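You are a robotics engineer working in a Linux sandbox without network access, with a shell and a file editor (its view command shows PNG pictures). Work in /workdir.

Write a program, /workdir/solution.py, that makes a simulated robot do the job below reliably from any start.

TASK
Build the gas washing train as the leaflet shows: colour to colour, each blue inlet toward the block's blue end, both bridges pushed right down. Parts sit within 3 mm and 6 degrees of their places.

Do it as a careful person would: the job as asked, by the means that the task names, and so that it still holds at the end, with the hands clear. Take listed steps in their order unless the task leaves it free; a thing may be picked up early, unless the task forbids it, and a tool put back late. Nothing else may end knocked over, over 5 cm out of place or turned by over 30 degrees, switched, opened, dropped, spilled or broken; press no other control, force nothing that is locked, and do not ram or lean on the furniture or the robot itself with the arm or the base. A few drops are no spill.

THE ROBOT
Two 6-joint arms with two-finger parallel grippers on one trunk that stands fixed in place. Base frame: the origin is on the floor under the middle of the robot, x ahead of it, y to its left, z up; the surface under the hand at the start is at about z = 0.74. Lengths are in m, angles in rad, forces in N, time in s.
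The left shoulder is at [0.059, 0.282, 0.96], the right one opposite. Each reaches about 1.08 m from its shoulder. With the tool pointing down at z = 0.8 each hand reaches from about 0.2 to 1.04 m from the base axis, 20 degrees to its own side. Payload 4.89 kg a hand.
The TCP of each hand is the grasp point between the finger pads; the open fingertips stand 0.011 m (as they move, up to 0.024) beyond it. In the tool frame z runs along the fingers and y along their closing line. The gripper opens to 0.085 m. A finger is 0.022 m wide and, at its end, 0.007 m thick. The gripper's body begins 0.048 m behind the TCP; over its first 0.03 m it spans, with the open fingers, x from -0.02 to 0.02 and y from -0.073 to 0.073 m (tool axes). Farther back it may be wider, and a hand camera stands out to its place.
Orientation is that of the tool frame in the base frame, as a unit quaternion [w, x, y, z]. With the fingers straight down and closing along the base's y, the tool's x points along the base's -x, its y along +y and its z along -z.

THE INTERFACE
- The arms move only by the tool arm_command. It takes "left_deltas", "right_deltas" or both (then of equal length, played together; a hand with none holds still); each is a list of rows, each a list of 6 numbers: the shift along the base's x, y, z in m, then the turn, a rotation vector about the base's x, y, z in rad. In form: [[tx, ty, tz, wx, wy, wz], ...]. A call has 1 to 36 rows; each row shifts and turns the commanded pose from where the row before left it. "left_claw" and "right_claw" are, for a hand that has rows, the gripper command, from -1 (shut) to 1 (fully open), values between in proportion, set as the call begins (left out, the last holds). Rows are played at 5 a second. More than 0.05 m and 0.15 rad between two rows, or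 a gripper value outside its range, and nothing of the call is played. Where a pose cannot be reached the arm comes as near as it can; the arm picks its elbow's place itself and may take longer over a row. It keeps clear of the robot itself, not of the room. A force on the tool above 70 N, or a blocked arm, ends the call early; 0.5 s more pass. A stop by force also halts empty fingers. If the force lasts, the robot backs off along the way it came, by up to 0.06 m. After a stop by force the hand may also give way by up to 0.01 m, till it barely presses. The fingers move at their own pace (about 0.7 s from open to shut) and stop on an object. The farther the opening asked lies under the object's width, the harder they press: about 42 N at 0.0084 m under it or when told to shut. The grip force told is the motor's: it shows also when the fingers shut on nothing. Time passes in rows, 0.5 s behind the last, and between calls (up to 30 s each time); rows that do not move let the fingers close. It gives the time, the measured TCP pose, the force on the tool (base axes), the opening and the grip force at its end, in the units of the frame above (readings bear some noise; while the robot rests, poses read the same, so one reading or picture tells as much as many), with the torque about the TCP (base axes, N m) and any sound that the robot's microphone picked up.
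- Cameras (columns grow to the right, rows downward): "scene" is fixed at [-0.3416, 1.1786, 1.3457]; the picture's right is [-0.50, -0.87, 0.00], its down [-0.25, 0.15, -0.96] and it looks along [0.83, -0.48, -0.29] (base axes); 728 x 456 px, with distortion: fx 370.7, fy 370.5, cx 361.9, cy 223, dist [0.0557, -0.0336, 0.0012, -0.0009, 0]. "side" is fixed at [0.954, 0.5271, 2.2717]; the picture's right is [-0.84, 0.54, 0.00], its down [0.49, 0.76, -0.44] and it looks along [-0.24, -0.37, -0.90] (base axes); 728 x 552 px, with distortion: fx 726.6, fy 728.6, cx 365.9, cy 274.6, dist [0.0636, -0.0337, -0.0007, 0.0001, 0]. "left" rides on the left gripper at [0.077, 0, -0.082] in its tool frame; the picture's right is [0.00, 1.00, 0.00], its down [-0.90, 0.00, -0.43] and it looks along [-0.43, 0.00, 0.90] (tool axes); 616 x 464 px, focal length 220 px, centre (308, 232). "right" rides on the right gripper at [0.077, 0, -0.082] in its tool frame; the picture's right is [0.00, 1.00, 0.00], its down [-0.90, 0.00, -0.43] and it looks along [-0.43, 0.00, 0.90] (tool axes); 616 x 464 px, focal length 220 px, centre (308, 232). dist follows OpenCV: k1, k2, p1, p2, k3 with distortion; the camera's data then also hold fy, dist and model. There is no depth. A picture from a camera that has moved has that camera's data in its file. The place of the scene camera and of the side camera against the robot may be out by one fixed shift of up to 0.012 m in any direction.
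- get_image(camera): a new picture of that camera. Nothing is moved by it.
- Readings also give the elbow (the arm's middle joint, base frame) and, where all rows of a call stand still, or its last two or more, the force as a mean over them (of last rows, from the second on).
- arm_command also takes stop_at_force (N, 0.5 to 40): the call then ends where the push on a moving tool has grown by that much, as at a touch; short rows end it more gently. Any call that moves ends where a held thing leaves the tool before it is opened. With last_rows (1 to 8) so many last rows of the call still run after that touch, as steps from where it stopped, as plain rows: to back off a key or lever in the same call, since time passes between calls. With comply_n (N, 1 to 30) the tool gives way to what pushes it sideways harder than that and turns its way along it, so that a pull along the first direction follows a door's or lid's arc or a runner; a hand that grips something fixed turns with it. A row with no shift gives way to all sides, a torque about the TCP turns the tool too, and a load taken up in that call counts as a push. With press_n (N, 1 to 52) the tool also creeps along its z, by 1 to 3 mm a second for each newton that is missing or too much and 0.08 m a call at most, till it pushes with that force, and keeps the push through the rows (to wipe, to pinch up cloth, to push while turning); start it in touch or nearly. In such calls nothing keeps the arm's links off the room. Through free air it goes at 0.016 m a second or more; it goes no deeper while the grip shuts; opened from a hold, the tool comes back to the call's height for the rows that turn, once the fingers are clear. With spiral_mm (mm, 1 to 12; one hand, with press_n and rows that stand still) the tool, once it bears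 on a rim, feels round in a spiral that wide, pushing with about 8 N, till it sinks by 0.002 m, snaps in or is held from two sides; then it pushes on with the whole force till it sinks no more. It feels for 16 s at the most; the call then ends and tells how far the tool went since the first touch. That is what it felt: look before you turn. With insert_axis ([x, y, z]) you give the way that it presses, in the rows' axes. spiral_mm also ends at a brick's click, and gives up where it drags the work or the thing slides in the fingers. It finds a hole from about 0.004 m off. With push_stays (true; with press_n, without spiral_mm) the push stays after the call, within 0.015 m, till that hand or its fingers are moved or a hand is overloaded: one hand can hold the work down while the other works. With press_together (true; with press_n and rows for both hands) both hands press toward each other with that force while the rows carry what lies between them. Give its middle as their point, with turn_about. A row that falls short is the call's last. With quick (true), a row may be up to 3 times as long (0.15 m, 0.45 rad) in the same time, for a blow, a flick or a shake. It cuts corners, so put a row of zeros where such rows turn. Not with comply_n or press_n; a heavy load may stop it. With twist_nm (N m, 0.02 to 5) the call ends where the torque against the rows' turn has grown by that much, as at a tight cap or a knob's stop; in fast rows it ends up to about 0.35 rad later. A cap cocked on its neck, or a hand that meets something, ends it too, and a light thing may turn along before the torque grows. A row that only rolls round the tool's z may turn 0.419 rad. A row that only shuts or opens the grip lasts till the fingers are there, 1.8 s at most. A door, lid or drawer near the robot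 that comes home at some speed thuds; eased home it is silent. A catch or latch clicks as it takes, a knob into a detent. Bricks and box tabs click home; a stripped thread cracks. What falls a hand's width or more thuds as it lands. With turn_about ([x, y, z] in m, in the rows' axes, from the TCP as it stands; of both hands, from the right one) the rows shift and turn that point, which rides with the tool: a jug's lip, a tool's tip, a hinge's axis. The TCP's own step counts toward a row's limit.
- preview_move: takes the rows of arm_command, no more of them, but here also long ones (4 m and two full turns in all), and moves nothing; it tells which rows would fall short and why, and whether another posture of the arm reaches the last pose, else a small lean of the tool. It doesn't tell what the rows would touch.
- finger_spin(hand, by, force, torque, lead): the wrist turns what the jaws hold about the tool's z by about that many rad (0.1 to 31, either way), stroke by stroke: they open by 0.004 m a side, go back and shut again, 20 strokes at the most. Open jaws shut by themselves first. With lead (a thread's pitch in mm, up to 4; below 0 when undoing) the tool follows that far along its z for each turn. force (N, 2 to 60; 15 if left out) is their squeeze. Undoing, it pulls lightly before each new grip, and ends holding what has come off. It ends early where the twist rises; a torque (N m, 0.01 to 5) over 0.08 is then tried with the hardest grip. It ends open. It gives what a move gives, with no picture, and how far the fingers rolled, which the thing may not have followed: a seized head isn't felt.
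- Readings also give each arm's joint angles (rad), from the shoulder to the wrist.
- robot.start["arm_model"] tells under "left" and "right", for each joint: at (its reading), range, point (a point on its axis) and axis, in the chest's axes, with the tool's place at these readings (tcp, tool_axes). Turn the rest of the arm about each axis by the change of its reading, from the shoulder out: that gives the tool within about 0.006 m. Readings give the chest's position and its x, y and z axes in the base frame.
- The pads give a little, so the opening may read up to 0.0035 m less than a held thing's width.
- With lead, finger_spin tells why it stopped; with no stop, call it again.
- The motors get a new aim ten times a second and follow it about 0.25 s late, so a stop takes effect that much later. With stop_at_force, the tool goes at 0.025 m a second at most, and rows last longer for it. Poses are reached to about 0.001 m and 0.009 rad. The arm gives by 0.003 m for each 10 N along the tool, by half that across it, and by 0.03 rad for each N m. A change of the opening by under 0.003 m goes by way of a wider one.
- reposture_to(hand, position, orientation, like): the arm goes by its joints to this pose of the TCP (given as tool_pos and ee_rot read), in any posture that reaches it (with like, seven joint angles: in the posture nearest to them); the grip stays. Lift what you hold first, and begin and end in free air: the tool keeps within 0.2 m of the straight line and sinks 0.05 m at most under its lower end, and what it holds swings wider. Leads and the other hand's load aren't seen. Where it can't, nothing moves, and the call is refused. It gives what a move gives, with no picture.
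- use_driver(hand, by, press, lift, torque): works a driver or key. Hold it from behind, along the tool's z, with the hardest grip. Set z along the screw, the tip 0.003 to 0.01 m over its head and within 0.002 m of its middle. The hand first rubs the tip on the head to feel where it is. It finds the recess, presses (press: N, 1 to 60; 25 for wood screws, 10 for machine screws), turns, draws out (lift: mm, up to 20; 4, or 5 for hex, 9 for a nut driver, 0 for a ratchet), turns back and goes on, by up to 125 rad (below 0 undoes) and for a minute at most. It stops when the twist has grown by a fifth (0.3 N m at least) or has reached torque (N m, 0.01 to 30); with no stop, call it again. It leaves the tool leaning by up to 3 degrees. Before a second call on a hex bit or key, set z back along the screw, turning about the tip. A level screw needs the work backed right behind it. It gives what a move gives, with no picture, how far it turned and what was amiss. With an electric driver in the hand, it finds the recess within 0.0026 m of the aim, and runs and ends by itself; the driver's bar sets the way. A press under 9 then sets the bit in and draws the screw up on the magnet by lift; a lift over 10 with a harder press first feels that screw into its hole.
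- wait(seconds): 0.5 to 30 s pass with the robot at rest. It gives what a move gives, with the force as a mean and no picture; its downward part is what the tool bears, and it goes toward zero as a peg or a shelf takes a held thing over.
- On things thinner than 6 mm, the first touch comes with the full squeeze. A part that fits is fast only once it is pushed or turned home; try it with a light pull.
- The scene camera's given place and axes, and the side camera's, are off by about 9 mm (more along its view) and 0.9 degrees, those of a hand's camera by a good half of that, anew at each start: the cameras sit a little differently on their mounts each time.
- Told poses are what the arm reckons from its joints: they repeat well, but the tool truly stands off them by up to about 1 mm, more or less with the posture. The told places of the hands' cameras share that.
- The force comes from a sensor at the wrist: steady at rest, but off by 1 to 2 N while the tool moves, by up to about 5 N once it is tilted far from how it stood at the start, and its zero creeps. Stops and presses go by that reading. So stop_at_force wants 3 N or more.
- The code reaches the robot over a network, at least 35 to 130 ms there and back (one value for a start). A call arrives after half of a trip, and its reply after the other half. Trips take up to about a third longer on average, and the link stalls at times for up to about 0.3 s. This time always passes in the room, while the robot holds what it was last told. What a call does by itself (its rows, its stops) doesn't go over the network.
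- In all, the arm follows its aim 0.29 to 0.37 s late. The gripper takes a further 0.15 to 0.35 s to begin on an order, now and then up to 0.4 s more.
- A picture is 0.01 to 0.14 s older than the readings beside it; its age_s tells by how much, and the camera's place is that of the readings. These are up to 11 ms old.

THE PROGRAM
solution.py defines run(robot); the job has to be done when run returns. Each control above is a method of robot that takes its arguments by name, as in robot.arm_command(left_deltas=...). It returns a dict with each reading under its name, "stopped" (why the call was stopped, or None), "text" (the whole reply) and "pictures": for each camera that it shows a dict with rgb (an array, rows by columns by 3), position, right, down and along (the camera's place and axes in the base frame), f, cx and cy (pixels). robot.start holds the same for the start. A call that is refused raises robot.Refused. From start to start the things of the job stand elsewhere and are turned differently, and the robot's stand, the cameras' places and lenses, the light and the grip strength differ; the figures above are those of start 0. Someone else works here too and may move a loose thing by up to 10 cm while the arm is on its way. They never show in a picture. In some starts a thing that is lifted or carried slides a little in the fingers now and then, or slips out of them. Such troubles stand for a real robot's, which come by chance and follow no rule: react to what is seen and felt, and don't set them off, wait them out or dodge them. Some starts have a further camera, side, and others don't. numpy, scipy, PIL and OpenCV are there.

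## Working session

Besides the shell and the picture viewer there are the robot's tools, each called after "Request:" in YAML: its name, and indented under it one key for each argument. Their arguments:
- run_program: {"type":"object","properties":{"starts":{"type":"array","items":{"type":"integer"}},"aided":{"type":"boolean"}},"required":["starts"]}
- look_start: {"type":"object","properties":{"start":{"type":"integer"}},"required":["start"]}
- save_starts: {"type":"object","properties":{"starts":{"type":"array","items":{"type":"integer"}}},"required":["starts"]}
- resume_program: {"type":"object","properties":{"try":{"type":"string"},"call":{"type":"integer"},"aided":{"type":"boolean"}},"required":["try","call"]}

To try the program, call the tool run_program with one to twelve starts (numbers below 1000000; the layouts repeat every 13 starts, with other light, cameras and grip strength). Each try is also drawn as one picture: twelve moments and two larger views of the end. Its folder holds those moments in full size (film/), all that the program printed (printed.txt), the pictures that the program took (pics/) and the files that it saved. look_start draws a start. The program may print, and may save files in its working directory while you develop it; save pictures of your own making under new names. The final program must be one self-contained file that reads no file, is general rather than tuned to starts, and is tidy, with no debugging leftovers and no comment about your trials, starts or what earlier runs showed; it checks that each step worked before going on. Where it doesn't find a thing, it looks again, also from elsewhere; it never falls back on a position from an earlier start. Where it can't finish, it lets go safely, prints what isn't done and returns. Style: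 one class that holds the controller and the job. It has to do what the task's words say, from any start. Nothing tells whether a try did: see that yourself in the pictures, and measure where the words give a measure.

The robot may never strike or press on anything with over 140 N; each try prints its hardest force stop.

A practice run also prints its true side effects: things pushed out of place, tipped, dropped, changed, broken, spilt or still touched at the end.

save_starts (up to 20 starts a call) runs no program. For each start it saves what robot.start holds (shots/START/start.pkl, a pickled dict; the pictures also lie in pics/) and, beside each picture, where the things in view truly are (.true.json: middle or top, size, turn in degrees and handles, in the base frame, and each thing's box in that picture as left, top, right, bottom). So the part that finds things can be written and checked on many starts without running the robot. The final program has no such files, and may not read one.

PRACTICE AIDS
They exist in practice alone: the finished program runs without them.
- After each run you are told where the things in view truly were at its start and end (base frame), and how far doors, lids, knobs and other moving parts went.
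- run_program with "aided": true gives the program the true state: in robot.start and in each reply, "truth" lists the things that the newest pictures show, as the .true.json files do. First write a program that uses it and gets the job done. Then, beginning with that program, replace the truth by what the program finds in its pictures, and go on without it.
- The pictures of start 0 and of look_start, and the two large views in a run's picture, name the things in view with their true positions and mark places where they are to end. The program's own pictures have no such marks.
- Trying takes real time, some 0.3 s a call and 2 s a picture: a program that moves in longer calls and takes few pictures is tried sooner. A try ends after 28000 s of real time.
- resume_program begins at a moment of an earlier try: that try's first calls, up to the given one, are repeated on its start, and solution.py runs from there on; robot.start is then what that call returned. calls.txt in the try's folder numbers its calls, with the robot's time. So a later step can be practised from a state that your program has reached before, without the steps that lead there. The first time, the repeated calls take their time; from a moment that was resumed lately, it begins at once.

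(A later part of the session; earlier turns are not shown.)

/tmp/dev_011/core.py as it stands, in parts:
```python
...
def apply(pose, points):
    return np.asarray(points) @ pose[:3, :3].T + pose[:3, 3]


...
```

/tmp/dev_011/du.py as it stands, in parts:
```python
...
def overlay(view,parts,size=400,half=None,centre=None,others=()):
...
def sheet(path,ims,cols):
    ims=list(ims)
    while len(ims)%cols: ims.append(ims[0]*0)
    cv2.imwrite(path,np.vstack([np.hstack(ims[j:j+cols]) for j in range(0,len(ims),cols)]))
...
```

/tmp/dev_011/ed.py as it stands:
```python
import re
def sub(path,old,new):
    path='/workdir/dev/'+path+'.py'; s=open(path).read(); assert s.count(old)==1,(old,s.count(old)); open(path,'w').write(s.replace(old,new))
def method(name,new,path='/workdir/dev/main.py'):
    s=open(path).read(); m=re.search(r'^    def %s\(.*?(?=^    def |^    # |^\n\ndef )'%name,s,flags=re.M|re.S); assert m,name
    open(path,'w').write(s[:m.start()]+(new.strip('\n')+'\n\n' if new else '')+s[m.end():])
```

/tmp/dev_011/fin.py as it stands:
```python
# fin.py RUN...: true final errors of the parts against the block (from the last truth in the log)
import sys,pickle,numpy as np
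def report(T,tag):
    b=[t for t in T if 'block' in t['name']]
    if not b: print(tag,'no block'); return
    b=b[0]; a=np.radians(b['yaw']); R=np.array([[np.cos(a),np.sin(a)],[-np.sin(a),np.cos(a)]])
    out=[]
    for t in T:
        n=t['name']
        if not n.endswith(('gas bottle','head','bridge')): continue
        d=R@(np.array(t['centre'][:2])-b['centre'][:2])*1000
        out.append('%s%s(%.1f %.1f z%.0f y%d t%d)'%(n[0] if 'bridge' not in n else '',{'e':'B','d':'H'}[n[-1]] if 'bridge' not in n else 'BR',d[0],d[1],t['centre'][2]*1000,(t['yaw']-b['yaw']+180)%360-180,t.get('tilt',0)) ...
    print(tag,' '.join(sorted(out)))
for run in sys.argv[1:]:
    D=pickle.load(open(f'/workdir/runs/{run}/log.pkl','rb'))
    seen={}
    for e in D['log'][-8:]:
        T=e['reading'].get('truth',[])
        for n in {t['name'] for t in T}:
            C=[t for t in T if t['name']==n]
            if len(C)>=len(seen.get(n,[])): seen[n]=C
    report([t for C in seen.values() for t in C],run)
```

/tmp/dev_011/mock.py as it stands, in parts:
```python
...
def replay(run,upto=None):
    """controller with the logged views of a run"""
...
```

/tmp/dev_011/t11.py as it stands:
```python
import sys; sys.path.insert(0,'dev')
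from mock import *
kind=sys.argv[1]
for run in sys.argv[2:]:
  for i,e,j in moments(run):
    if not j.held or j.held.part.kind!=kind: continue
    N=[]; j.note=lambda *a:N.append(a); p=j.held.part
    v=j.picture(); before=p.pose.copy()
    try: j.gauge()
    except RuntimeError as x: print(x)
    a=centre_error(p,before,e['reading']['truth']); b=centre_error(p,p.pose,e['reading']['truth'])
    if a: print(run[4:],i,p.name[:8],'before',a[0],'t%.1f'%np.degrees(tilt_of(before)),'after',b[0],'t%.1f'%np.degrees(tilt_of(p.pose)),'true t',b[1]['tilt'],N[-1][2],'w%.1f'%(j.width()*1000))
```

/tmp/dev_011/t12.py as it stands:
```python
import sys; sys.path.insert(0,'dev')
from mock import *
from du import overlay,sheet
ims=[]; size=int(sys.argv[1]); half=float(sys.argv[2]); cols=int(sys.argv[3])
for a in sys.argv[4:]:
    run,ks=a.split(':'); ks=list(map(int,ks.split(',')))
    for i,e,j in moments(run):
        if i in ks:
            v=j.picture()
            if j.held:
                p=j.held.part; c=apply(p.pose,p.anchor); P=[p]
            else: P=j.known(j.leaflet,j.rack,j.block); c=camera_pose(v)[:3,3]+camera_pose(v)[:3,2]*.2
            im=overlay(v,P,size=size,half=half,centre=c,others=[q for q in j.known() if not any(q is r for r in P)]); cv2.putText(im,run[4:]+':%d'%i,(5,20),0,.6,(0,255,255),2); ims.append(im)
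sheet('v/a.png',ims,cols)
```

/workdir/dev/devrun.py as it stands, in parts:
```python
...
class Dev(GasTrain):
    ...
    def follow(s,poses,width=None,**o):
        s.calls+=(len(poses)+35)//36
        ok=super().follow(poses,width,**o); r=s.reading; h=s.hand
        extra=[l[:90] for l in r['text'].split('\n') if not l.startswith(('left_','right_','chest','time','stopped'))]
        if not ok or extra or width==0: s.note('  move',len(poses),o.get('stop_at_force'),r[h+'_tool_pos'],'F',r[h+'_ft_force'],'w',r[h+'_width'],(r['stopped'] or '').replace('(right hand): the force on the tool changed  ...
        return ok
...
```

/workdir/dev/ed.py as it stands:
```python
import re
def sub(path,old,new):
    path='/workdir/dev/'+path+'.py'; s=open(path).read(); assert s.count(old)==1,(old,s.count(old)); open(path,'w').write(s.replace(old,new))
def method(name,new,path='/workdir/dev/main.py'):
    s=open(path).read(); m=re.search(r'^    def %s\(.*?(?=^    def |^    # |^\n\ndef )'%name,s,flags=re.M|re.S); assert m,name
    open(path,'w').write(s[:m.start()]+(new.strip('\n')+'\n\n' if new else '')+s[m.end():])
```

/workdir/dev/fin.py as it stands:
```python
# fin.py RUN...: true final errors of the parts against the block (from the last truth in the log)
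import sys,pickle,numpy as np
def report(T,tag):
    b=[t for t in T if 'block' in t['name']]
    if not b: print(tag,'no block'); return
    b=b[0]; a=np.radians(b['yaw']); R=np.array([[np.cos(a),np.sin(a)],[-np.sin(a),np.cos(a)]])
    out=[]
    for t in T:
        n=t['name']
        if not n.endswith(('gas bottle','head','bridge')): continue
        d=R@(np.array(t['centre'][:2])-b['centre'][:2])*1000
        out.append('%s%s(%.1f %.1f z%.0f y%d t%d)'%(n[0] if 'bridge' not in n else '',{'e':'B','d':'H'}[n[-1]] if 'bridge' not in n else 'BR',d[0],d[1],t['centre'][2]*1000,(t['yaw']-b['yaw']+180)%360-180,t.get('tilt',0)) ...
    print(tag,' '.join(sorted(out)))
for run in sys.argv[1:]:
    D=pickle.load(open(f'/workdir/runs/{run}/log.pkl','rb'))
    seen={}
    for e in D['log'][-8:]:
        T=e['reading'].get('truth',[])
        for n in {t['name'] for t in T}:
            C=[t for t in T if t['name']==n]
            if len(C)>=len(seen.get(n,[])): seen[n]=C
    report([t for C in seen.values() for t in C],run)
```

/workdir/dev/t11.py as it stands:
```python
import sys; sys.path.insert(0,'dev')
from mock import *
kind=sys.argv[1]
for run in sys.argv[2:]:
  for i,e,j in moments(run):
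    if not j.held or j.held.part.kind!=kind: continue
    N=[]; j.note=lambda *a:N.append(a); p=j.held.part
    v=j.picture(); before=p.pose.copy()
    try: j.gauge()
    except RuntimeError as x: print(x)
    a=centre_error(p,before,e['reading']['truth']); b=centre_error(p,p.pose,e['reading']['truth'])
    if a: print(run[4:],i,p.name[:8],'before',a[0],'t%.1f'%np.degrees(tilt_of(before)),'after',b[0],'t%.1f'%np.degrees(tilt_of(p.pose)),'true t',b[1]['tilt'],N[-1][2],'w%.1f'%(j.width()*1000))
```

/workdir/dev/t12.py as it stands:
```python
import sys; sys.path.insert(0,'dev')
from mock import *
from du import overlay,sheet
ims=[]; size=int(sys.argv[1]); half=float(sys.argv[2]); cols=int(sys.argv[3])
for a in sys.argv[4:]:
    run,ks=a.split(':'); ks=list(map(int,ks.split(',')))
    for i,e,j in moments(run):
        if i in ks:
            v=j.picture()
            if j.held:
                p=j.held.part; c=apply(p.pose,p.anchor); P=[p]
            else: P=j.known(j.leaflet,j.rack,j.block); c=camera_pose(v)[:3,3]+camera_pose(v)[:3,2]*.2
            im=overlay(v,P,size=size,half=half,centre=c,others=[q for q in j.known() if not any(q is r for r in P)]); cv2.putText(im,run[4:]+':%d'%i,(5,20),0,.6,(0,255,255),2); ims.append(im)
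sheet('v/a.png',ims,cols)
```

```bash
cd /workdir; python3 - <<'E'
import sys; sys.path.insert(0,'/workdir/dev')
from ed import *
sub('devrun',"if not l.startswith(('left_','right_','chest','time','stopped'))]","if not l.startswith(('left_','right_','chest','time','stopped')) and 'joints allow' not in l]")
import re,glob
for f in glob.glob('/workdir/runs/012_*/notes.txt'):
    out=[]
    for l in open(f):
        m=re.sub(r'''"(left|right) joints allow[^"]*",? ?''','',l)
        if m!=l and m.rstrip().endswith('[]'):
            m=m.rstrip()[:-2]+'\n'
            if 'stopped' not in m and ' 1 None' not in m: continue
        out.append(m)
    open(f,'w').write(''.join(out))
E
awk '{n=substr($1,2)+0} n>=70' runs/012_start0/notes.txt | grep -v "standing\|found <[rg][a-z]* head\|found <bri\|found <yellow head" | sed 's/  */ /g' | cut -c1-200 | head -40;  python3 dev/t12.py 400 110 3 012_start0:18,19,33
```

```text
[70 p33 t177] hover <yellow bottle [452.6 -91.8 739.9] yaw -0.0 tilt 0.0 sup 0.29/24> [ 0.5 0.4 0.1 -0.4 0.5 0. ]
[70 p33 t177] SETBACK the yellow bottle has moved
[87 p41 t214] found <yellow bottle [453.5 -91.1 739.8] yaw 0.0 tilt 0.0 sup 0.70/224>
[87 p41 t214] found <green bottle [ 570.9 -222.9 739.8] yaw 0.0 tilt 0.0 sup 0.91/324>
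[113 p54 t280] measure <yellow bottle [452.6 -92.4 739.7] yaw 0.0 tilt 0.0 sup 0.98/42>
[113 p54 t280] PLAN <yellow bottle [452.6 -92.4 739.7] yaw 0.0 tilt 0.0 sup 0.00/0> right 2.094 0.4697 lean 0 0
[115 p55 t288] hover <yellow bottle [453. -92. 739.8] yaw -0.0 tilt 0.0 sup 0.12/24> [ 0.5 0.4 0.1 -0.4 0.5 -0. ]
[115 p55 t288] SETBACK the yellow bottle has moved
[132 p63 t325] found <yellow bottle [453.3 -91.1 739.7] yaw 0.0 tilt 0.0 sup 0.69/223>
[132 p63 t325] found <green bottle [ 571. -223.1 739.6] yaw 0.0 tilt 0.0 sup 0.90/324>
[158 p76 t391] measure <yellow bottle [452.7 -92.7 739.7] yaw 0.0 tilt 0.0 sup 0.98/42>
[158 p76 t391] PLAN <yellow bottle [452.7 -92.7 739.7] yaw 0.0 tilt 0.0 sup 0.00/0> right 2.094 0.4697 lean 0 0
[160 p77 t399] hover <yellow bottle [453.2 -92.2 739.7] yaw -0.0 tilt 0.0 sup 0.62/24> [ 0.6 0.5 0.1 -0.5 0.7 -0. ]
[162 p77 t405] move 1 None [0.4524, -0.0927, 0.8134] F [1.2, -1.0, 0.1] w 0.0412 
[164 p78 t408] gauge <yellow bottle [452.6 -92.4 776.2] yaw 0.0 tilt 0.1 sup 1.00/36> 0.03 1.00 [ 0. -0. 2.4 -0. 0. 0. ]
[164 p78 t408] DELIVER 1.264e-18 [ 600.5 -120.5 749. ] lean 0
[165 p78 t411] move 16 None [0.5554, -0.1443, 0.896] F [1.1, -1.0, -0.6] w 0 stopped in row 14 (right hand): the held thing left the tool 
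[165 p78 t411] SETBACK the arm was stopped on its way
[166 p78 t412] move 1 None [0.5559, -0.1445, 0.8961] F [0.4, -1.2, -0.2] w 0 ['heard: crash']
[167 p78 t414] move 1 None [0.5558, -0.1445, 0.8961] F [0.7, -1.0, 0.4] w 0.0512 
[184 p86 t450] found <yellow bottle none>
[184 p86 t450] found <green bottle [ 654.5 -331.4 759.4] yaw 39.1 tilt 89.1 sup 0.90/365>
[192 p90 t479] found <yellow bottle none>
[200 p94 t495] found <yellow bottle [521.9 -22.2 775.2] yaw 127.8 tilt 102.3 sup 0.46/175>
[204 p96 t505] measure <yellow bottle [506.6 16.2 804.1] yaw 108.5 tilt 95.8 sup 0.19/112>
[204 p96 t505] found <yellow bottle none>
[204 p96 t505] SETBACK the yellow bottle is not where it was
```

View /workdir/v/a.png

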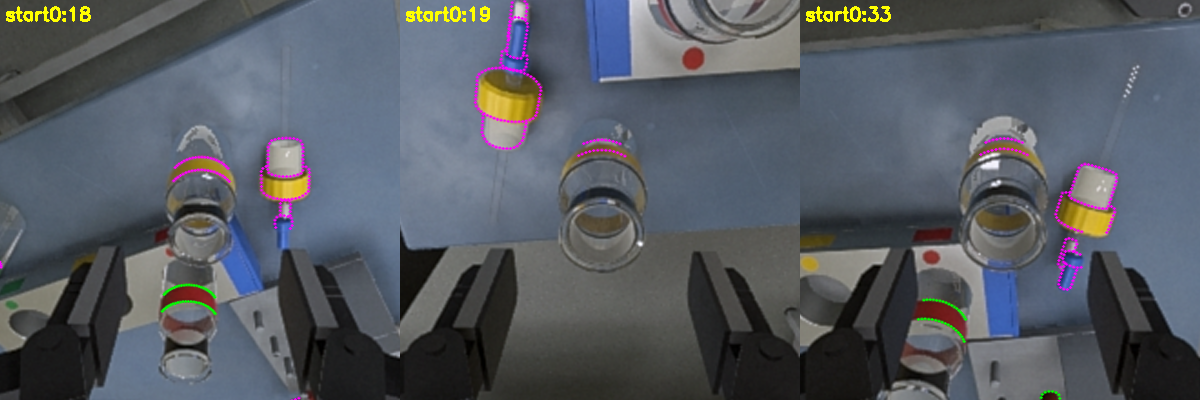

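```bash
cd /workdir; grep -h "move 1 None" runs/01[12]_*/notes.txt | grep -o "w 0.0[34][0-9]*" | sort | uniq -c | tr '\n' ';'; echo; python3 - <<'E'
import pickle,numpy as np
D=pickle.load(open('runs/012_start0/log.pkl','rb'))
for i in (14,15,77,78,79):
    r=D['log'][i]['reading']; print(i,r['time_s'],r['right_tool_pos'],r['right_width'],r['right_grasp_force'],r['right_ft_force'],[(t['name'][:6],t['centre'],t['tilt']) for t in r['truth'] if 'gas bottle' in t['name']])
E
python3 dev/t12.py 400 130 3 012_start0:14,77,78; ls runs/012_start0/film; grep -n "" runs/012_start0/calls.txt | sed -n 160,168p
```

```text
      1 w 0.0327;      6 w 0.0328;      2 w 0.0331;      7 w 0.0332;      4 w 0.0333;      2 w 0.0335;      4 w 0.0336;      3 w 0.04;      4 w 0.0403;      1 w 0.0404;      3 w 0.0408;      8 w 0.0412;      5 w 0.0413;      5 w 0.0416;      5 w 0.0432;      4 w 0.0439;      5 w 0.044;
14 71.6 [0.8408, -0.29, 0.8474] 0.04 41.7 [1.7, -0.1, -0.2] [('red ba', [0.841, -0.29, 0.826], 0), ('yellow', [0.452, -0.092, 0.792], 0), ('green ', [0.571, -0.224, 0.792], 0)]
15 79.2 [0.5477, -0.0662, 0.8554] 0.04 41.4 [0.9, -1.1, -0.4] [('red ba', [0.547, -0.066, 0.833], 1), ('yellow', [0.452, -0.092, 0.792], 0), ('green ', [0.571, -0.224, 0.792], 0)]
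77 399.1 [0.4527, -0.0931, 0.8879] 0.0572 0.0 [0.4, -0.8, 0.1] [('red ba', [0.547, -0.066, 0.801], 0), ('yellow', [0.452, -0.092, 0.792], 0), ('green ', [0.571, -0.224, 0.792], 0)]
78 407.6 [0.4524, -0.0928, 0.8469] 0.0412 41.2 [0.5, 0.0, -0.9] [('red ba', [0.547, -0.066, 0.801], 0), ('yellow', [0.452, -0.093, 0.826], 0), ('green ', [0.571, -0.224, 0.792], 0)]
79 422.2 [0.6104, -0.0427, 1.0598] 0.0852 0.0 [1.6, -1.5, 0.0] [('red ba', [0.547, -0.066, 0.801], 0), ('yellow', [10.249, 0.053, -60.038], 137), ('green ', [0.611, -0.28, 0.761], 90)]
00_0s.png
01_20s.png
02_67s.png
03_92s.png
04_118s.png
05_154s.png
06_197s.png
07_247s.png
08_298s.png
09_362s.png
10_450s.png
11_513s.png
160:160 399.1 s get_image
161:161 403.1 s arm_command
162:162 405.3 s arm_command
163:163 407.6 s arm_command
164:164 407.6 s get_image
165:165 411.2 s arm_command
166:166 412.1 s arm_command
167:167 413.6 s arm_command
168:168 417.7 s arm_command
```

View /workdir/v/a.png

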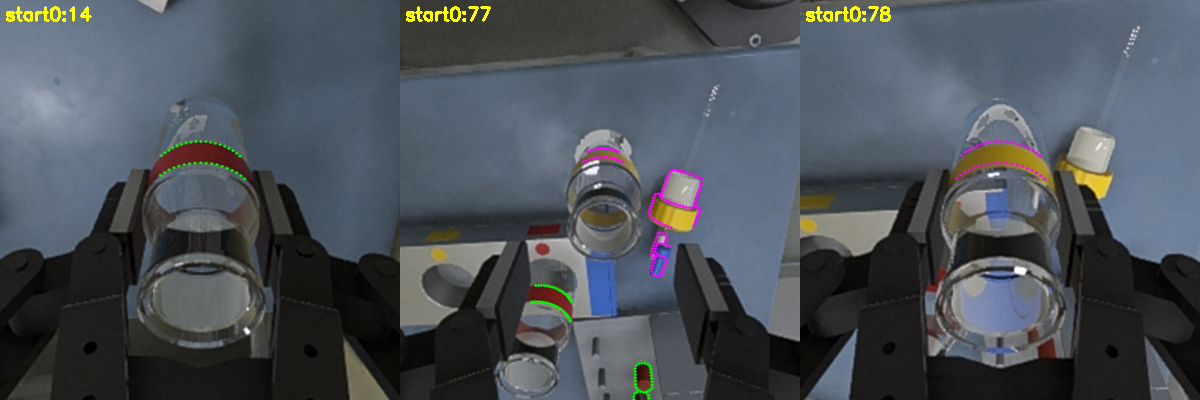

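```bash
cd /workdir; for r in 2 1; do echo == $r; awk '/PLAN <green bottle/{f=1} /PLAN <red head/{f=0} f' runs/012_start$r/notes.txt | grep "left\|PLAN\|SETB\|DELIV\|hover\|measure" | sed 's/  */ /g' | cut -c1-120; done; python3 dev/t11.py bottle 012_start2 | tail -22 | cut -c8-100 | awk 'NR%2==0'
```

```text
== 2
[58 p25 t133] PLAN <green bottle [ 461.5 -150.7 740.1] yaw -0.0 tilt 0.0 sup 0.00/0> right -2.88 0.4697 lean 0 1.49e-08
[60 p26 t138] hover <green bottle [ 461.2 -151.1 740.1] yaw -0.0 tilt 0.0 sup 1.00/24> [-0.4 -0.5 0.1 0.5 -0.4 -0. ]
[64 p27 t146] DELIVER -2.88 [ 711.6 -234.6 749. ] lean 2.581e-08
[69 p29 t158] left 21.67 21.67 21.72
[76 p32 t165] left 21.8 21.8 21.52
[83 p35 t173] left 22.26 22.26 22.51
[90 p38 t180] left 21.06 21.06 21.13
[97 p41 t188] left 23.54 23.54 22.9
[103 p44 t194] left 24.81 24.81 25.26
[110 p47 t202] left 25.49 25.49 25.25
[111 p47 t203] SETBACK the green bottle does not go in
[129 p55 t244] DELIVER 0.2618 [ 711. -234.3 749. ] lean 0
[136 p58 t271] left 1.184 1.184 0.9552
[140 p59 t278] measure <green bottle [ 711.7 -235.8 749. ] yaw -23.6 tilt 0.0 sup 0.84/43>
[144 p61 t288] measure <red head [778.1 151.9 757.1] yaw -130.3 tilt 79.2 sup 0.84/252>
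== 1
[59 p25 t147] PLAN <green bottle [543.1 -33.2 739.8] yaw -0.0 tilt 0.0 sup 0.00/0> right -2.88 0.4697 lean 0 2.107e-08
[61 p26 t155] hover <green bottle [543.6 -32.8 739.8] yaw -0.0 tilt 0.0 sup 1.00/26> [ 0.4 0.5 -0.1 -0.5 0.5 -0. ]
[65 p27 t164] DELIVER -2.88 [ 628.2 -250. 749. ] lean 2.107e-08
[72 p30 t178] left 21.13 21.13 20.89
[78 p33 t185] left 20.48 20.48 20.84
[85 p36 t193] left 22.79 22.79 22.47
[92 p39 t200] left 21.61 21.61 21.5
[99 p42 t208] left 22 22 22.42
[106 p45 t215] left 25.24 25.24 24.56
[113 p48 t222] left 25.79 25.79 25.1
[114 p48 t224] SETBACK the green bottle does not go in
[132 p56 t266] DELIVER 0.2618 [ 628.1 -250.3 749. ] lean 0
[137 p58 t288] left 20.82 20.82 20.5
[144 p61 t295] left 21.57 21.57 21.5
[150 p64 t302] left 20.66 20.66 20.67
[157 p67 t310] left 21.9 21.9 21.95
[163 p70 t317] left 21.52 21.52 21.53
[170 p73 t324] left 24.66 24.66 24.37
[176 p76 t330] left 24.38 24.38 24.56
[177 p76 t332] SETBACK the green bottle does not go in
[195 p84 t372] DELIVER None [785.4 -77.6 740. ] lean 0
[203 p86 t404] measure <green bottle [786.6 -78.3 740. ] yaw 120.0 tilt 0.0 sup 0.95/43>
[203 p86 t404] PLAN <green bottle [786.6 -78.3 740. ] yaw 120.0 tilt 0.0 sup 0.00/0> right -2.88 0.4697 lean 0 0
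[205 p87 t407] hover <green bottle [786.7 -78.3 740. ] yaw 120.0 tilt 0.0 sup 1.00/27> [ 0.1 0. 0. -0. 0. -0. ]
[209 p88 t416] DELIVER 0.2618 [ 628.2 -250.1 749. ] lean 0
[214 p90 t431] left -0.8491 -0.8491 -0.9134
[218 p91 t439] measure <green bottle [ 628.1 -249.2 749. ] yaw -22.1 tilt 0.0 sup 0.93/44>
[222 p93 t447] measure <red head [650. -23.9 756.6] yaw -23.9 tilt 89.5 sup 0.81/235>
38 green bo before [-0.1  0.2  0.8] t0.1 after [-0.1  0.2  0.8] t0.1 true t 0 0.68 0.66 w40.8
40 green bo before [-1.1 -0.2  0.3] t0.1 after [-1.1 -0.2  0.3] t0.1 true t 0 0.66 0.63 w40.8
42 green bo before [-0.9  0.4  0.7] t0.1 after [-0.9  0.4  0.7] t0.1 true t 0 0.65 0.62 w40.3
44 green bo before [-0.   0.8  1. ] t0.0 after [-0.   0.8  1. ] t0.0 true t 0 0.68 0.68 w40.3
46 green bo before [-0.9  0.5  0.4] t0.1 after [-0.9  0.5  0.4] t0.1 true t 0 0.65 0.65 w40.3
48 green bo before [-0.5  0.1  0.8] t5.9 after [-0.5  0.1  0.8] t5.9 true t 6 0.68 0.65 w40.3
50 green bo before [-0.6  0.8  0.5] t5.6 after [-0.6  0.8  0.5] t5.6 true t 6 0.70 0.70 w40.3
52 green bo before [-0.8  0.4  0.7] t0.3 after [-0.8  0.4  0.7] t0.3 true t 0 0.70 0.70 w40.3
54 green bo before [-1.   0.1  0.6] t0.1 after [-1.   0.1  0.6] t0.1 true t 0 0.63 0.66 w40.3
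56 green bo before [-1.4  0.5  7.3] t0.1 after [-1.4  0.5  1.6] t0.1 true t 1 0.00 0.73 w40.0
58 green bo before [-0.9  0.6  0.5] t0.1 after [-0.9  0.6  0.5] t0.1 true t 0 0.74 0.74 w40.0
```

```bash
cd /workdir; python3 - <<'E'
import pickle,numpy as np
for run,idx in (('012_start1',(30,33,36,39,42,45,48,58,61,64,67,70,90)),('012_start2',(29,32,35,38,41,58))):
  D=pickle.load(open(f'runs/{run}/log.pkl','rb'))
  for i in idx:
    r=D['log'][i]['reading']; print(i,r['right_tool_pos'],r['right_ft_force'],r['right_torque'],[(t['centre'],t['tilt'],t['yaw']) for t in r['truth'] if 'green banded' in t['name']],[t['centre'] for t in r['truth'] if 'yellow banded' in t['name']])
E
python3 dev/t12.py 400 150 3 012_start1:30,58,90
```

```text
30 [0.6272, -0.2481, 0.8441] [0.0, -0.6, 0.4] [0.1, -0.04, 0.01] [([0.628, -0.249, 0.823], 0, -67.0)] [[0.567, -0.205, 0.801]]
33 [0.6256, -0.2498, 0.8439] [0.0, 0.1, 0.1] [0.02, -0.06, 0.02] [([0.626, -0.25, 0.822], 0, -67.0)] [[0.567, -0.205, 0.801]]
36 [0.6295, -0.2484, 0.8459] [-0.7, -0.9, 0.0] [-0.07, 0.0, 0.0] [([0.63, -0.249, 0.824], 1, -67.0)] [[0.567, -0.205, 0.801]]
39 [0.6276, -0.2508, 0.8447] [-0.9, 1.2, -1.3] [0.14, -0.11, 0.01] [([0.628, -0.251, 0.823], 0, -67.0)] [[0.567, -0.205, 0.801]]
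42 [0.6269, -0.2471, 0.8455] [0.5, -1.4, 0.3] [-0.02, -0.04, 0.01] [([0.627, -0.247, 0.824], 1, -67.0)] [[0.567, -0.205, 0.801]]
45 [0.6221, -0.2506, 0.8479] [-0.5, -0.1, 0.0] [0.0, -0.11, 0.01] [([0.622, -0.251, 0.826], 1, -67.0)] [[0.567, -0.205, 0.801]]
48 [0.6327, -0.2466, 0.8483] [0.0, -0.1, 0.6] [0.05, -0.07, 0.0] [([0.633, -0.247, 0.827], 1, -67.0)] [[0.567, -0.205, 0.801]]
58 [0.6276, -0.2505, 0.8441] [0.2, -0.5, 0.6] [0.09, -0.05, 0.01] [([0.627, -0.251, 0.823], 0, 114.0)] [[0.567, -0.205, 0.801]]
61 [0.6295, -0.2491, 0.8451] [-1.3, -0.8, 0.6] [0.0, -0.03, 0.0] [([0.629, -0.25, 0.824], 0, 114.0)] [[0.567, -0.205, 0.801]]
64 [0.6263, -0.2495, 0.8444] [0.7, 0.1, -1.1] [0.12, -0.16, 0.0] [([0.626, -0.25, 0.823], 0, 114.0)] [[0.567, -0.205, 0.801]]
67 [0.627, -0.2475, 0.8452] [2.6, -1.9, -1.6] [-0.11, -0.18, 0.0] [([0.627, -0.248, 0.824], 1, 114.0)] [[0.567, -0.205, 0.801]]
70 [0.6279, -0.2512, 0.8449] [-0.3, 1.6, -1.8] [0.18, 0.02, 0.0] [([0.627, -0.251, 0.823], 0, 114.0)] [[0.567, -0.205, 0.801]]
90 [0.6285, -0.249, 0.8234] [-0.4, -0.5, 0.8] [0.09, -0.14, 0.01] [([0.628, -0.249, 0.802], 1, 114.0)] [[0.567, -0.205, 0.801]]
29 [0.7114, -0.2332, 0.8444] [0.6, -0.2, 0.6] [0.07, 0.04, 0.0] [([0.712, -0.234, 0.823], 0, -2.0)] [[0.653, -0.188, 0.801]]
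32 [0.7101, -0.2344, 0.8445] [0.8, -0.6, 0.3] [0.07, 0.01, 0.0] [([0.71, -0.235, 0.823], 1, -2.0)] [[0.653, -0.188, 0.801]]
35 [0.714, -0.2344, 0.8454] [0.1, -0.6, 0.3] [-0.03, 0.06, 0.01] [([0.714, -0.235, 0.824], 0, -2.0)] [[0.653, -0.188, 0.801]]
38 [0.7122, -0.2359, 0.8443] [0.1, 0.6, 0.3] [0.04, 0.09, 0.01] [([0.712, -0.236, 0.822], 0, -2.0)] [[0.653, -0.188, 0.801]]
41 [0.7121, -0.2321, 0.8459] [0.1, -1.1, 0.4] [-0.02, 0.0, 0.01] [([0.712, -0.232, 0.824], 0, -2.0)] [[0.653, -0.188, 0.801]]
58 [0.7117, -0.2358, 0.8295] [0.7, -0.4, 1.0] [0.09, 0.15, 0.02] [([0.712, -0.236, 0.802], 0, -179.0)] [[0.653, -0.188, 0.801]]
```

View /workdir/v/a.png

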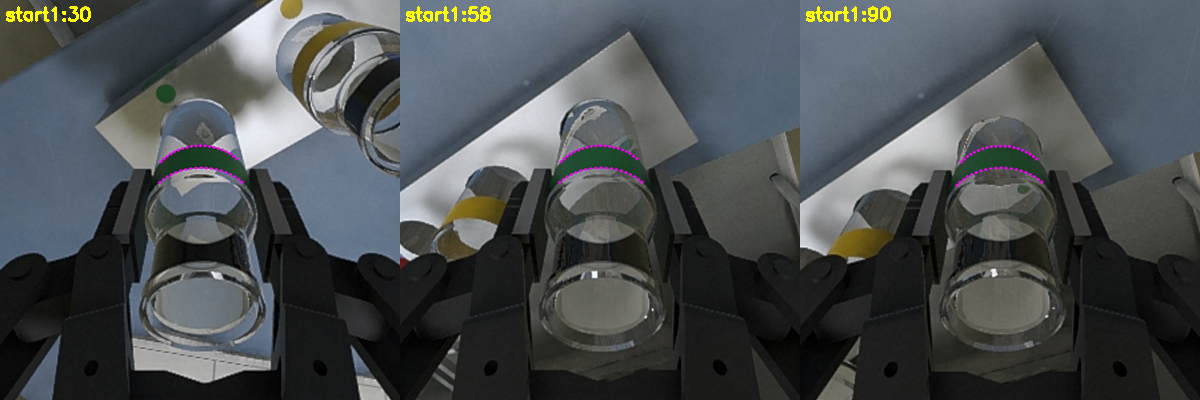

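```bash
cd /workdir; for r in 2 1 3; do echo == $r; awk '/PLAN <red head/{f=1} f' runs/012_start$r/notes.txt | grep "  left\|PLAN\|SETB\|ADJ\|RESULT" | sed 's/  */ /g; s/ sup 0.00.0//; s/\[[-0-9. ]*\] yaw/yaw/' | cut -c1-110; done; python3 dev/fin.py 012_start{1,2,3}
```

```text
== 2
[144 p61 t288] PLAN <red head yaw -130.3 tilt 79.2> right 2.93e-18 2.391 lean 0.08452 1.309
[158 p66 t321] left -0.4841 -0.4841 -0.4839
[168 p70 t345] PLAN <yellow head yaw -48.5 tilt 1.1> right 2.404e-17 1.014 lean 0.01921 0
[182 p75 t378] left 0.349 0.349 0.1504
[192 p79 t398] PLAN <green head yaw 95.9 tilt 84.0> right -2.356 3.047 lean 0.2036 1.309
[208 p85 t434] left 0.6472 0.6472 0.5762
[214 p87 t454] ADJUST <green head yaw -175.8 tilt 0.0>
[225 p91 t480] left 0.3722 0.3722 0.02974
[235 p95 t499] PLAN <bridge yaw 26.4 tilt 0.7> right 1.045e-16 0.8698 lean 0.3606 0.3491
[248 p100 t528] left -0.4206 -0.9206 -0.9448
[258 p104 t550] PLAN <bridge yaw 41.5 tilt 0.3> right 5.454e-18 0.4636 lean 0.1687 0.1745
[276 p111 t580] left -0.03823 -0.03823 0.06535
[282 p113 t592] ADJUST <bridge yaw -37.9 tilt 0.5>
[293 p116 t610] left 0.2662 0.1662 -0.05701
[305 p121 t634] RESULT <red bottle yaw 156.2 tilt 0.1 sup 0.84/101> True [1. 0. 0. 0.]
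[305 p121 t634] RESULT <yellow bottle yaw -38.8 tilt 0.0 sup 0.89/114> True [0.8 0. 0. 0. ]
[305 p121 t634] RESULT <green bottle yaw -23.8 tilt 0.1 sup 0.95/93> True [1.3 0. 0. 0. ]
[305 p121 t634] RESULT <red head yaw -38.8 tilt 0.0 sup 0.71/216> True [1.2 0.1 1. 0.6]
[305 p121 t634] RESULT <yellow head yaw -39.1 tilt 0.0 sup 0.74/167> True [1.3 0.4 0.6 5.6]
[305 p121 t634] RESULT <green head yaw -38.9 tilt 0.0 sup 0.75/226> True [1.4 0.3 0.5 2.6]
[305 p121 t634] RESULT <bridge yaw -40.6 tilt 0.7 sup 0.71/166> True [ 0.8 0.5 11.8 17.9]
[305 p121 t634] RESULT <bridge yaw -38.6 tilt 0.8 sup 0.88/144> True [ 0.9 0.5 13.7 7.9]
== 1
[222 p93 t447] PLAN <red head yaw -23.9 tilt 89.5> right None 4.466 lean 0.06855 0.06795
[239 p98 t494] PLAN <red head yaw -174.5 tilt 89.7> right -1.43e-17 2.354 lean 0.2573 1.309
[253 p103 t527] left -1.3 -1.3 -0.573
[263 p107 t554] PLAN <yellow head yaw -44.6 tilt 0.5> right 3.633e-18 1.338 lean 0.008808 0
[278 p113 t586] left -0.9265 -0.9265 -0.9985
[288 p117 t608] PLAN <green head yaw 150.3 tilt 72.8> left None 5.402 lean 0.309 0.1592
[320 p129 t695] PLAN <green head yaw -39.8 tilt 81.1> left -1.833 2.778 lean 0.463 0.9599
[337 p135 t740] left -0.3953 -0.3953 -0.3644
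[343 p137 t756] ADJUST <green head yaw -142.0 tilt 0.0>
[352 p140 t776] left 0.7304 0.7304 1.003
[362 p144 t795] PLAN <bridge yaw -134.5 tilt 0.3> left 6.239e-17 0.4662 lean 0.1761 0.1745
[374 p148 t823] left 12.05 0.8486 0.693
[384 p152 t844] PLAN <bridge yaw 44.6 tilt 1.4> left -1.732e-17 0.4575 lean 0.1495 0.1745
[397 p157 t873] left 11 -0.09588 -0.3661
[409 p162 t898] RESULT <red bottle yaw 158.0 tilt 0.0 sup 0.90/108> True [0.7 0. 0. 0. ]
[409 p162 t898] RESULT <yellow bottle yaw 158.0 tilt 0.0 sup 0.85/109> True [0.9 0. 0. 0. ]
[409 p162 t898] RESULT <green bottle yaw -22.0 tilt 0.0 sup 0.89/92> True [1. 0.1 0. 0. ]
[409 p162 t898] RESULT <red head yaw -37.5 tilt 0.1 sup 0.68/224> True [ 1.3 0.7 1.5 13.7]
[409 p162 t898] RESULT <yellow head yaw -37.0 tilt 0.0 sup 0.69/178> True [1.7 0.5 0.6 4.4]
[409 p162 t898] RESULT <green head yaw -36.0 tilt 0.1 sup 0.73/240> True [ 1.2 0.6 0.7 12.1]
[409 p162 t898] RESULT <bridge yaw -36.4 tilt 0.2 sup 0.72/162> True [ 0.8 0.9 3.6 18.6]
[409 p162 t898] RESULT <bridge yaw -35.9 tilt 0.2 sup 0.85/171> True [0.2 0.1 2.9 2. ]
== 3
[80 p33 t194] PLAN <red head yaw -45.6 tilt 0.6> right -2.966e-17 0.9352 lean 0.01093 2.107e-08
[96 p39 t230] left -0.9486 -0.9486 -1.098
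[106 p43 t251] PLAN <yellow head yaw -106.5 tilt 82.2> right 6.652e-18 1.709 lean 1.016 0.4189
[107 p43 t259] SETBACK the arm did not arrive
[128 p53 t320] PLAN <yellow head yaw -106.8 tilt 82.3> right -1.309 2.224 lean 0.6511 0.7854
[134 p54 t341] SETBACK the yellow head did not come free
[156 p64 t404] PLAN <yellow head yaw 142.7 tilt 82.8> right 3.166e-17 1.825 lean 1.026 0.4189
[157 p64 t411] SETBACK the arm did not arrive
[178 p74 t472] PLAN <yellow head yaw 144.1 tilt 82.6> right 1.309 2.237 lean 0.6571 0.7854
[196 p80 t526] left -0.05593 -0.05593 -0.2172
[202 p82 t539] ADJUST <yellow head yaw -133.2 tilt 0.0>
[214 p86 t560] left -1.714 -1.714 -1.591
[224 p90 t584] PLAN <green head yaw 2.5 tilt 84.7> right None 3.907 lean 0.1273 0.1638
[240 p95 t630] PLAN <green head yaw 152.2 tilt 84.5> right 7.596e-17 2.455 lean 0.345 1.134
[259 p102 t673] left 4.454 4.454 4.192
[269 p106 t697] PLAN <bridge yaw -135.4 tilt 0.6> right 1.158e-17 0.4623 lean 0.1647 0.1745
[283 p111 t734] left 0.6774 0.5774 0.3478
[293 p115 t761] PLAN <bridge yaw -134.4 tilt 1.8> right 5.106e-18 0.81 lean 0.3784 0.3491
[313 p122 t807] left 11.55 -0.7536 -0.7008
[325 p127 t835] RESULT <red bottle yaw 154.3 tilt 0.0 sup 0.89/92> True [0.9 0. 0. 0. ]
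[325 p127 t835] RESULT <yellow bottle yaw -10.7 tilt 0.1 sup 0.65/113> True [0.7 0. 0. 0. ]
[325 p127 t835] RESULT <green bottle yaw -10.7 tilt 0.1 sup 0.82/120> True [0.2 0. 0. 0. ]
[325 p127 t835] RESULT <red head yaw 154.6 tilt 0.1 sup 0.78/280> True [0.6 0.3 0.1 4.5]
[325 p127 t835] RESULT <yellow head yaw 153.5 tilt 0.0 sup 0.62/180> True [ 2. 0.8 0.3 14.1]
[325 p127 t835] RESULT <green head yaw 153.3 tilt 0.0 sup 0.71/193> True [ 0.7 0.4 0.5 18.6]
[325 p127 t835] RESULT <bridge yaw 154.0 tilt 0.3 sup 0.95/191> True [0.6 0.1 5.4 3. ]
[325 p127 t835] RESULT <bridge yaw 155.8 tilt 0.4 sup 0.98/159> True [ 0.9 0.3 6.3 17. ]
012_start1 BR(-35.0 -0.1 z915 y-180 t0) BR(41.4 -0.1 z915 y1 t0) gB(78.6 0.4 z801 y151 t0) gH(78.0 1.2 z837 y1 t0) rB(-73.6 -0.4 z801 y83 t0) rH(-73.6 -0.4 z857 y0 t0) yB(2.8 -0.4 z801 y-68 t0) yH(2.8 -0.4 z837 y0 t0)
012_start2 BR(-34.8 0.1 z915 y178 t0) BR(42.0 0.6 z915 y0 t0) gB(79.6 0.2 z801 y-140 t0) gH(78.2 0.3 z837 y0 t0) rB(-73.9 0.7 z801 y-79 t0) rH(-73.9 0.7 z857 y1 t0) yB(2.8 -0.3 z801 y62 t0) yH(2.8 -0.3 z837 y1 t0)
012_start3 BR(-35.8 -1.3 z915 y-180 t0) BR(38.9 -0.6 z915 y-179 t0) gB(76.9 -1.7 z801 y119 t0) gH(76.5 -0.7 z837 y-2 t0) rB(-74.7 -0.6 z801 y-168 t0) rH(-74.7 -0.6 z857 y0 t0) yB(1.3 -0.5 z801 y-134 t0) yH(0.4 -0.9 z837 y-1 t0)
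```

```bash
cd /workdir; for f in runs/01[12]_start*/notes.txt; do echo -n "$(echo $f | cut -d/ -f2): "; awk '/PLAN <red head/{exit} /PLAN/{printf " %s",$5} /  left/{printf " %s", ($5==16||$5==25)?"("$6")":$5}' $f | cut -c1-150; echo; done | grep .; awk '/PLAN <yellow head/{f=1} /PLAN <green head/{f=0} f' runs/012_start3/notes.txt | grep "PLAN\|SETB\|hover\|move\|measure\|found <yellow h" | sed 's/  */ /g; s/ sup 0.00.0//' | cut -c1-150 | head -24; grep -n "" runs/012_start3/calls.txt | sed -n '105,109p;155,159p' | tr '\n' ' '
```

```text
011_start0:  <red 0.9358 <yellow 0.9943 <green 0.03835
011_start12:  <red 0.2684 <yellow -0.4839 <green 0.7103
011_start2:  <red 0.5529 <yellow -0.1872 <green 20.84 (20.64) (7.844) -3.362 <green <green
011_start7:  <red 0.7711 <yellow 0.7938 <green 3.3 (3.2) (2.6) 1.7 (1.7) (-3.7)
012_start0:  <red 0.609 <yellow <yellow <yellow <yellow
012_start1:  <red -1.751 <yellow -1.1 <green 21.13 20.48 22.79 21.61 22 25.24 25.79 20.82 21.57 20.66 21.9 21.52 24.66 24.38 <green -0.8491
012_start2:  <red 0.7002 <yellow 0.5546 <green 21.67 21.8 22.26 21.06 23.54 24.81 25.49 1.184
012_start3:  <red 0.6456 <yellow 0.1221 <green 1.229
[106 p43 t251] PLAN <yellow head [451.4 13.2 758.4] yaw -106.5 tilt 82.2> right 6.652e-18 1.709 lean 1.016 0.4189
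[107 p43 t259] move 33 None [0.3674, -0.0142, 0.8173] F [-0.8, 0.5, 0.7] w 0.0491 ['right hand out of reach, approached as far as the arm can: row 32 
[107 p43 t259] SETBACK the arm did not arrive
[124 p51 t298] found <yellow head [451.8 14.6 755. ] yaw -109.6 tilt 82.1 sup 0.82/580>
[128 p53 t320] measure <yellow head [450.7 13.6 758.5] yaw -106.8 tilt 82.3 sup 0.88/251>
[128 p53 t320] PLAN <yellow head [450.7 13.6 758.5] yaw -106.8 tilt 82.3> right -1.309 2.224 lean 0.6511 0.7854
[130 p54 t325] hover <yellow head [450.9 13.2 758.4] yaw -106.7 tilt 82.3 sup 0.81/139> [ 0.2 -0.5 -0.2 0.1 -0. 0.5]
[132 p54 t332] move 1 None [0.4324, 0.0073, 0.7731] F [-0.2, 0.8, 0.2] w 0.0327 
[133 p54 t335] move 23 12 [0.4326, 0.0074, 0.8409] F [0.3, 0.4, 0.4] w 0 stopped in row 16 (right hand): the held thing left the tool 
[134 p54 t341] move 35 5 [0.4325, 0.0077, 0.7958] F [0.2, 0.7, 0.1] w 0 stopped in row 26 F 
[134 p54 t341] SETBACK the yellow head did not come free
[135 p54 t343] move 1 None [0.4325, 0.0077, 0.7957] F [0.1, 0.3, -0.2] w 0.044 
[152 p62 t382] found <yellow head [458.6 3.1 755.8] yaw 146.1 tilt 81.0 sup 0.83/580>
[156 p64 t404] measure <yellow head [458.8 1.8 758. ] yaw 142.7 tilt 82.8 sup 0.85/249>
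[156 p64 t404] PLAN <yellow head [458.8 1.8 758. ] yaw 142.7 tilt 82.8> right 3.166e-17 1.825 lean 1.026 0.4189
[157 p64 t411] move 23 None [0.3766, -0.0309, 0.8231] F [-0.8, 0.2, -0.1] w 0.0491 ['right hand out of reach, approached as far as the arm can: row 22
[157 p64 t411] SETBACK the arm did not arrive
[174 p72 t450] found <yellow head [458.6 3.2 755.6] yaw 147.2 tilt 80.4 sup 0.82/583>
[178 p74 t472] measure <yellow head [457.6 2.2 758.7] yaw 144.1 tilt 82.6 sup 0.89/239>
[178 p74 t472] PLAN <yellow head [457.6 2.2 758.7] yaw 144.1 tilt 82.6> right 1.309 2.237 lean 0.6571 0.7854
[181 p75 t483] hover <yellow head [457.4 1.4 758.4] yaw 144.1 tilt 82.6 sup 0.65/162> [-0.2 -0.8 -0.3 0.3 -0.1 0.6]
[183 p75 t490] move 1 None [0.4396, -0.0064, 0.7728] F [0.0, -0.5, 0.7] w 0.0332 
[195 p79 t526] move 28 5 [0.5908, -0.1524, 0.8788] F [-0.2, -0.6, 2.9] w 0.0327 stopped in row 27 F 
[197 p80 t528] move 1 None [0.5909, -0.1524, 0.8788] F [-0.3, -0.8, 2.4] w 0.044 
105:105 251.0 s arm_command 106:106 251.1 s get_image 107:107 259.4 s arm_command 108:108 263.6 s arm_command 109:109 269.3 s arm_command 155:155 404.2 s arm_command 156:156 404.3 s get_image 157:157 410.8 s arm_command 158:158 414.8 s arm_command 159:159 420.4 s arm_command 
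```

```bash
cd /workdir; grep -h "out of reach" runs/012_start3/notes.txt | cut -c60-330; cat > dev/t17.py <<'E'
import sys; sys.path.insert(0,'dev')
from mock import *
from du import overlay,sheet
j=replay('012_start0'); g=j.bottles[2]; c=apply(g.pose,g.anchor)
ims=[]
for i in (80,81,82,91):
    v=j.all[i]; ims.append(overlay(v,[g],size=400,half=55,centre=c))
b=j.bottles[0]
for i in (17,20):
    v=j.all[i]; ims.append(overlay(v,[b],size=400,half=70 if i==17 else 50,centre=apply(b.pose,b.anchor)))
sheet('v/a.png',ims,3)
E
python3 dev/t17.py
```

```text
-0.8, 0.5, 0.7] w 0.0491  ['right hand out of reach, approached as far as the arm can: row 32 (row 32: the arm would m', ]
-0.8, 0.2, -0.1] w 0.0491  ['right hand out of reach, approached as far as the arm can: row 22 (row 22: the arm would m', ]
```

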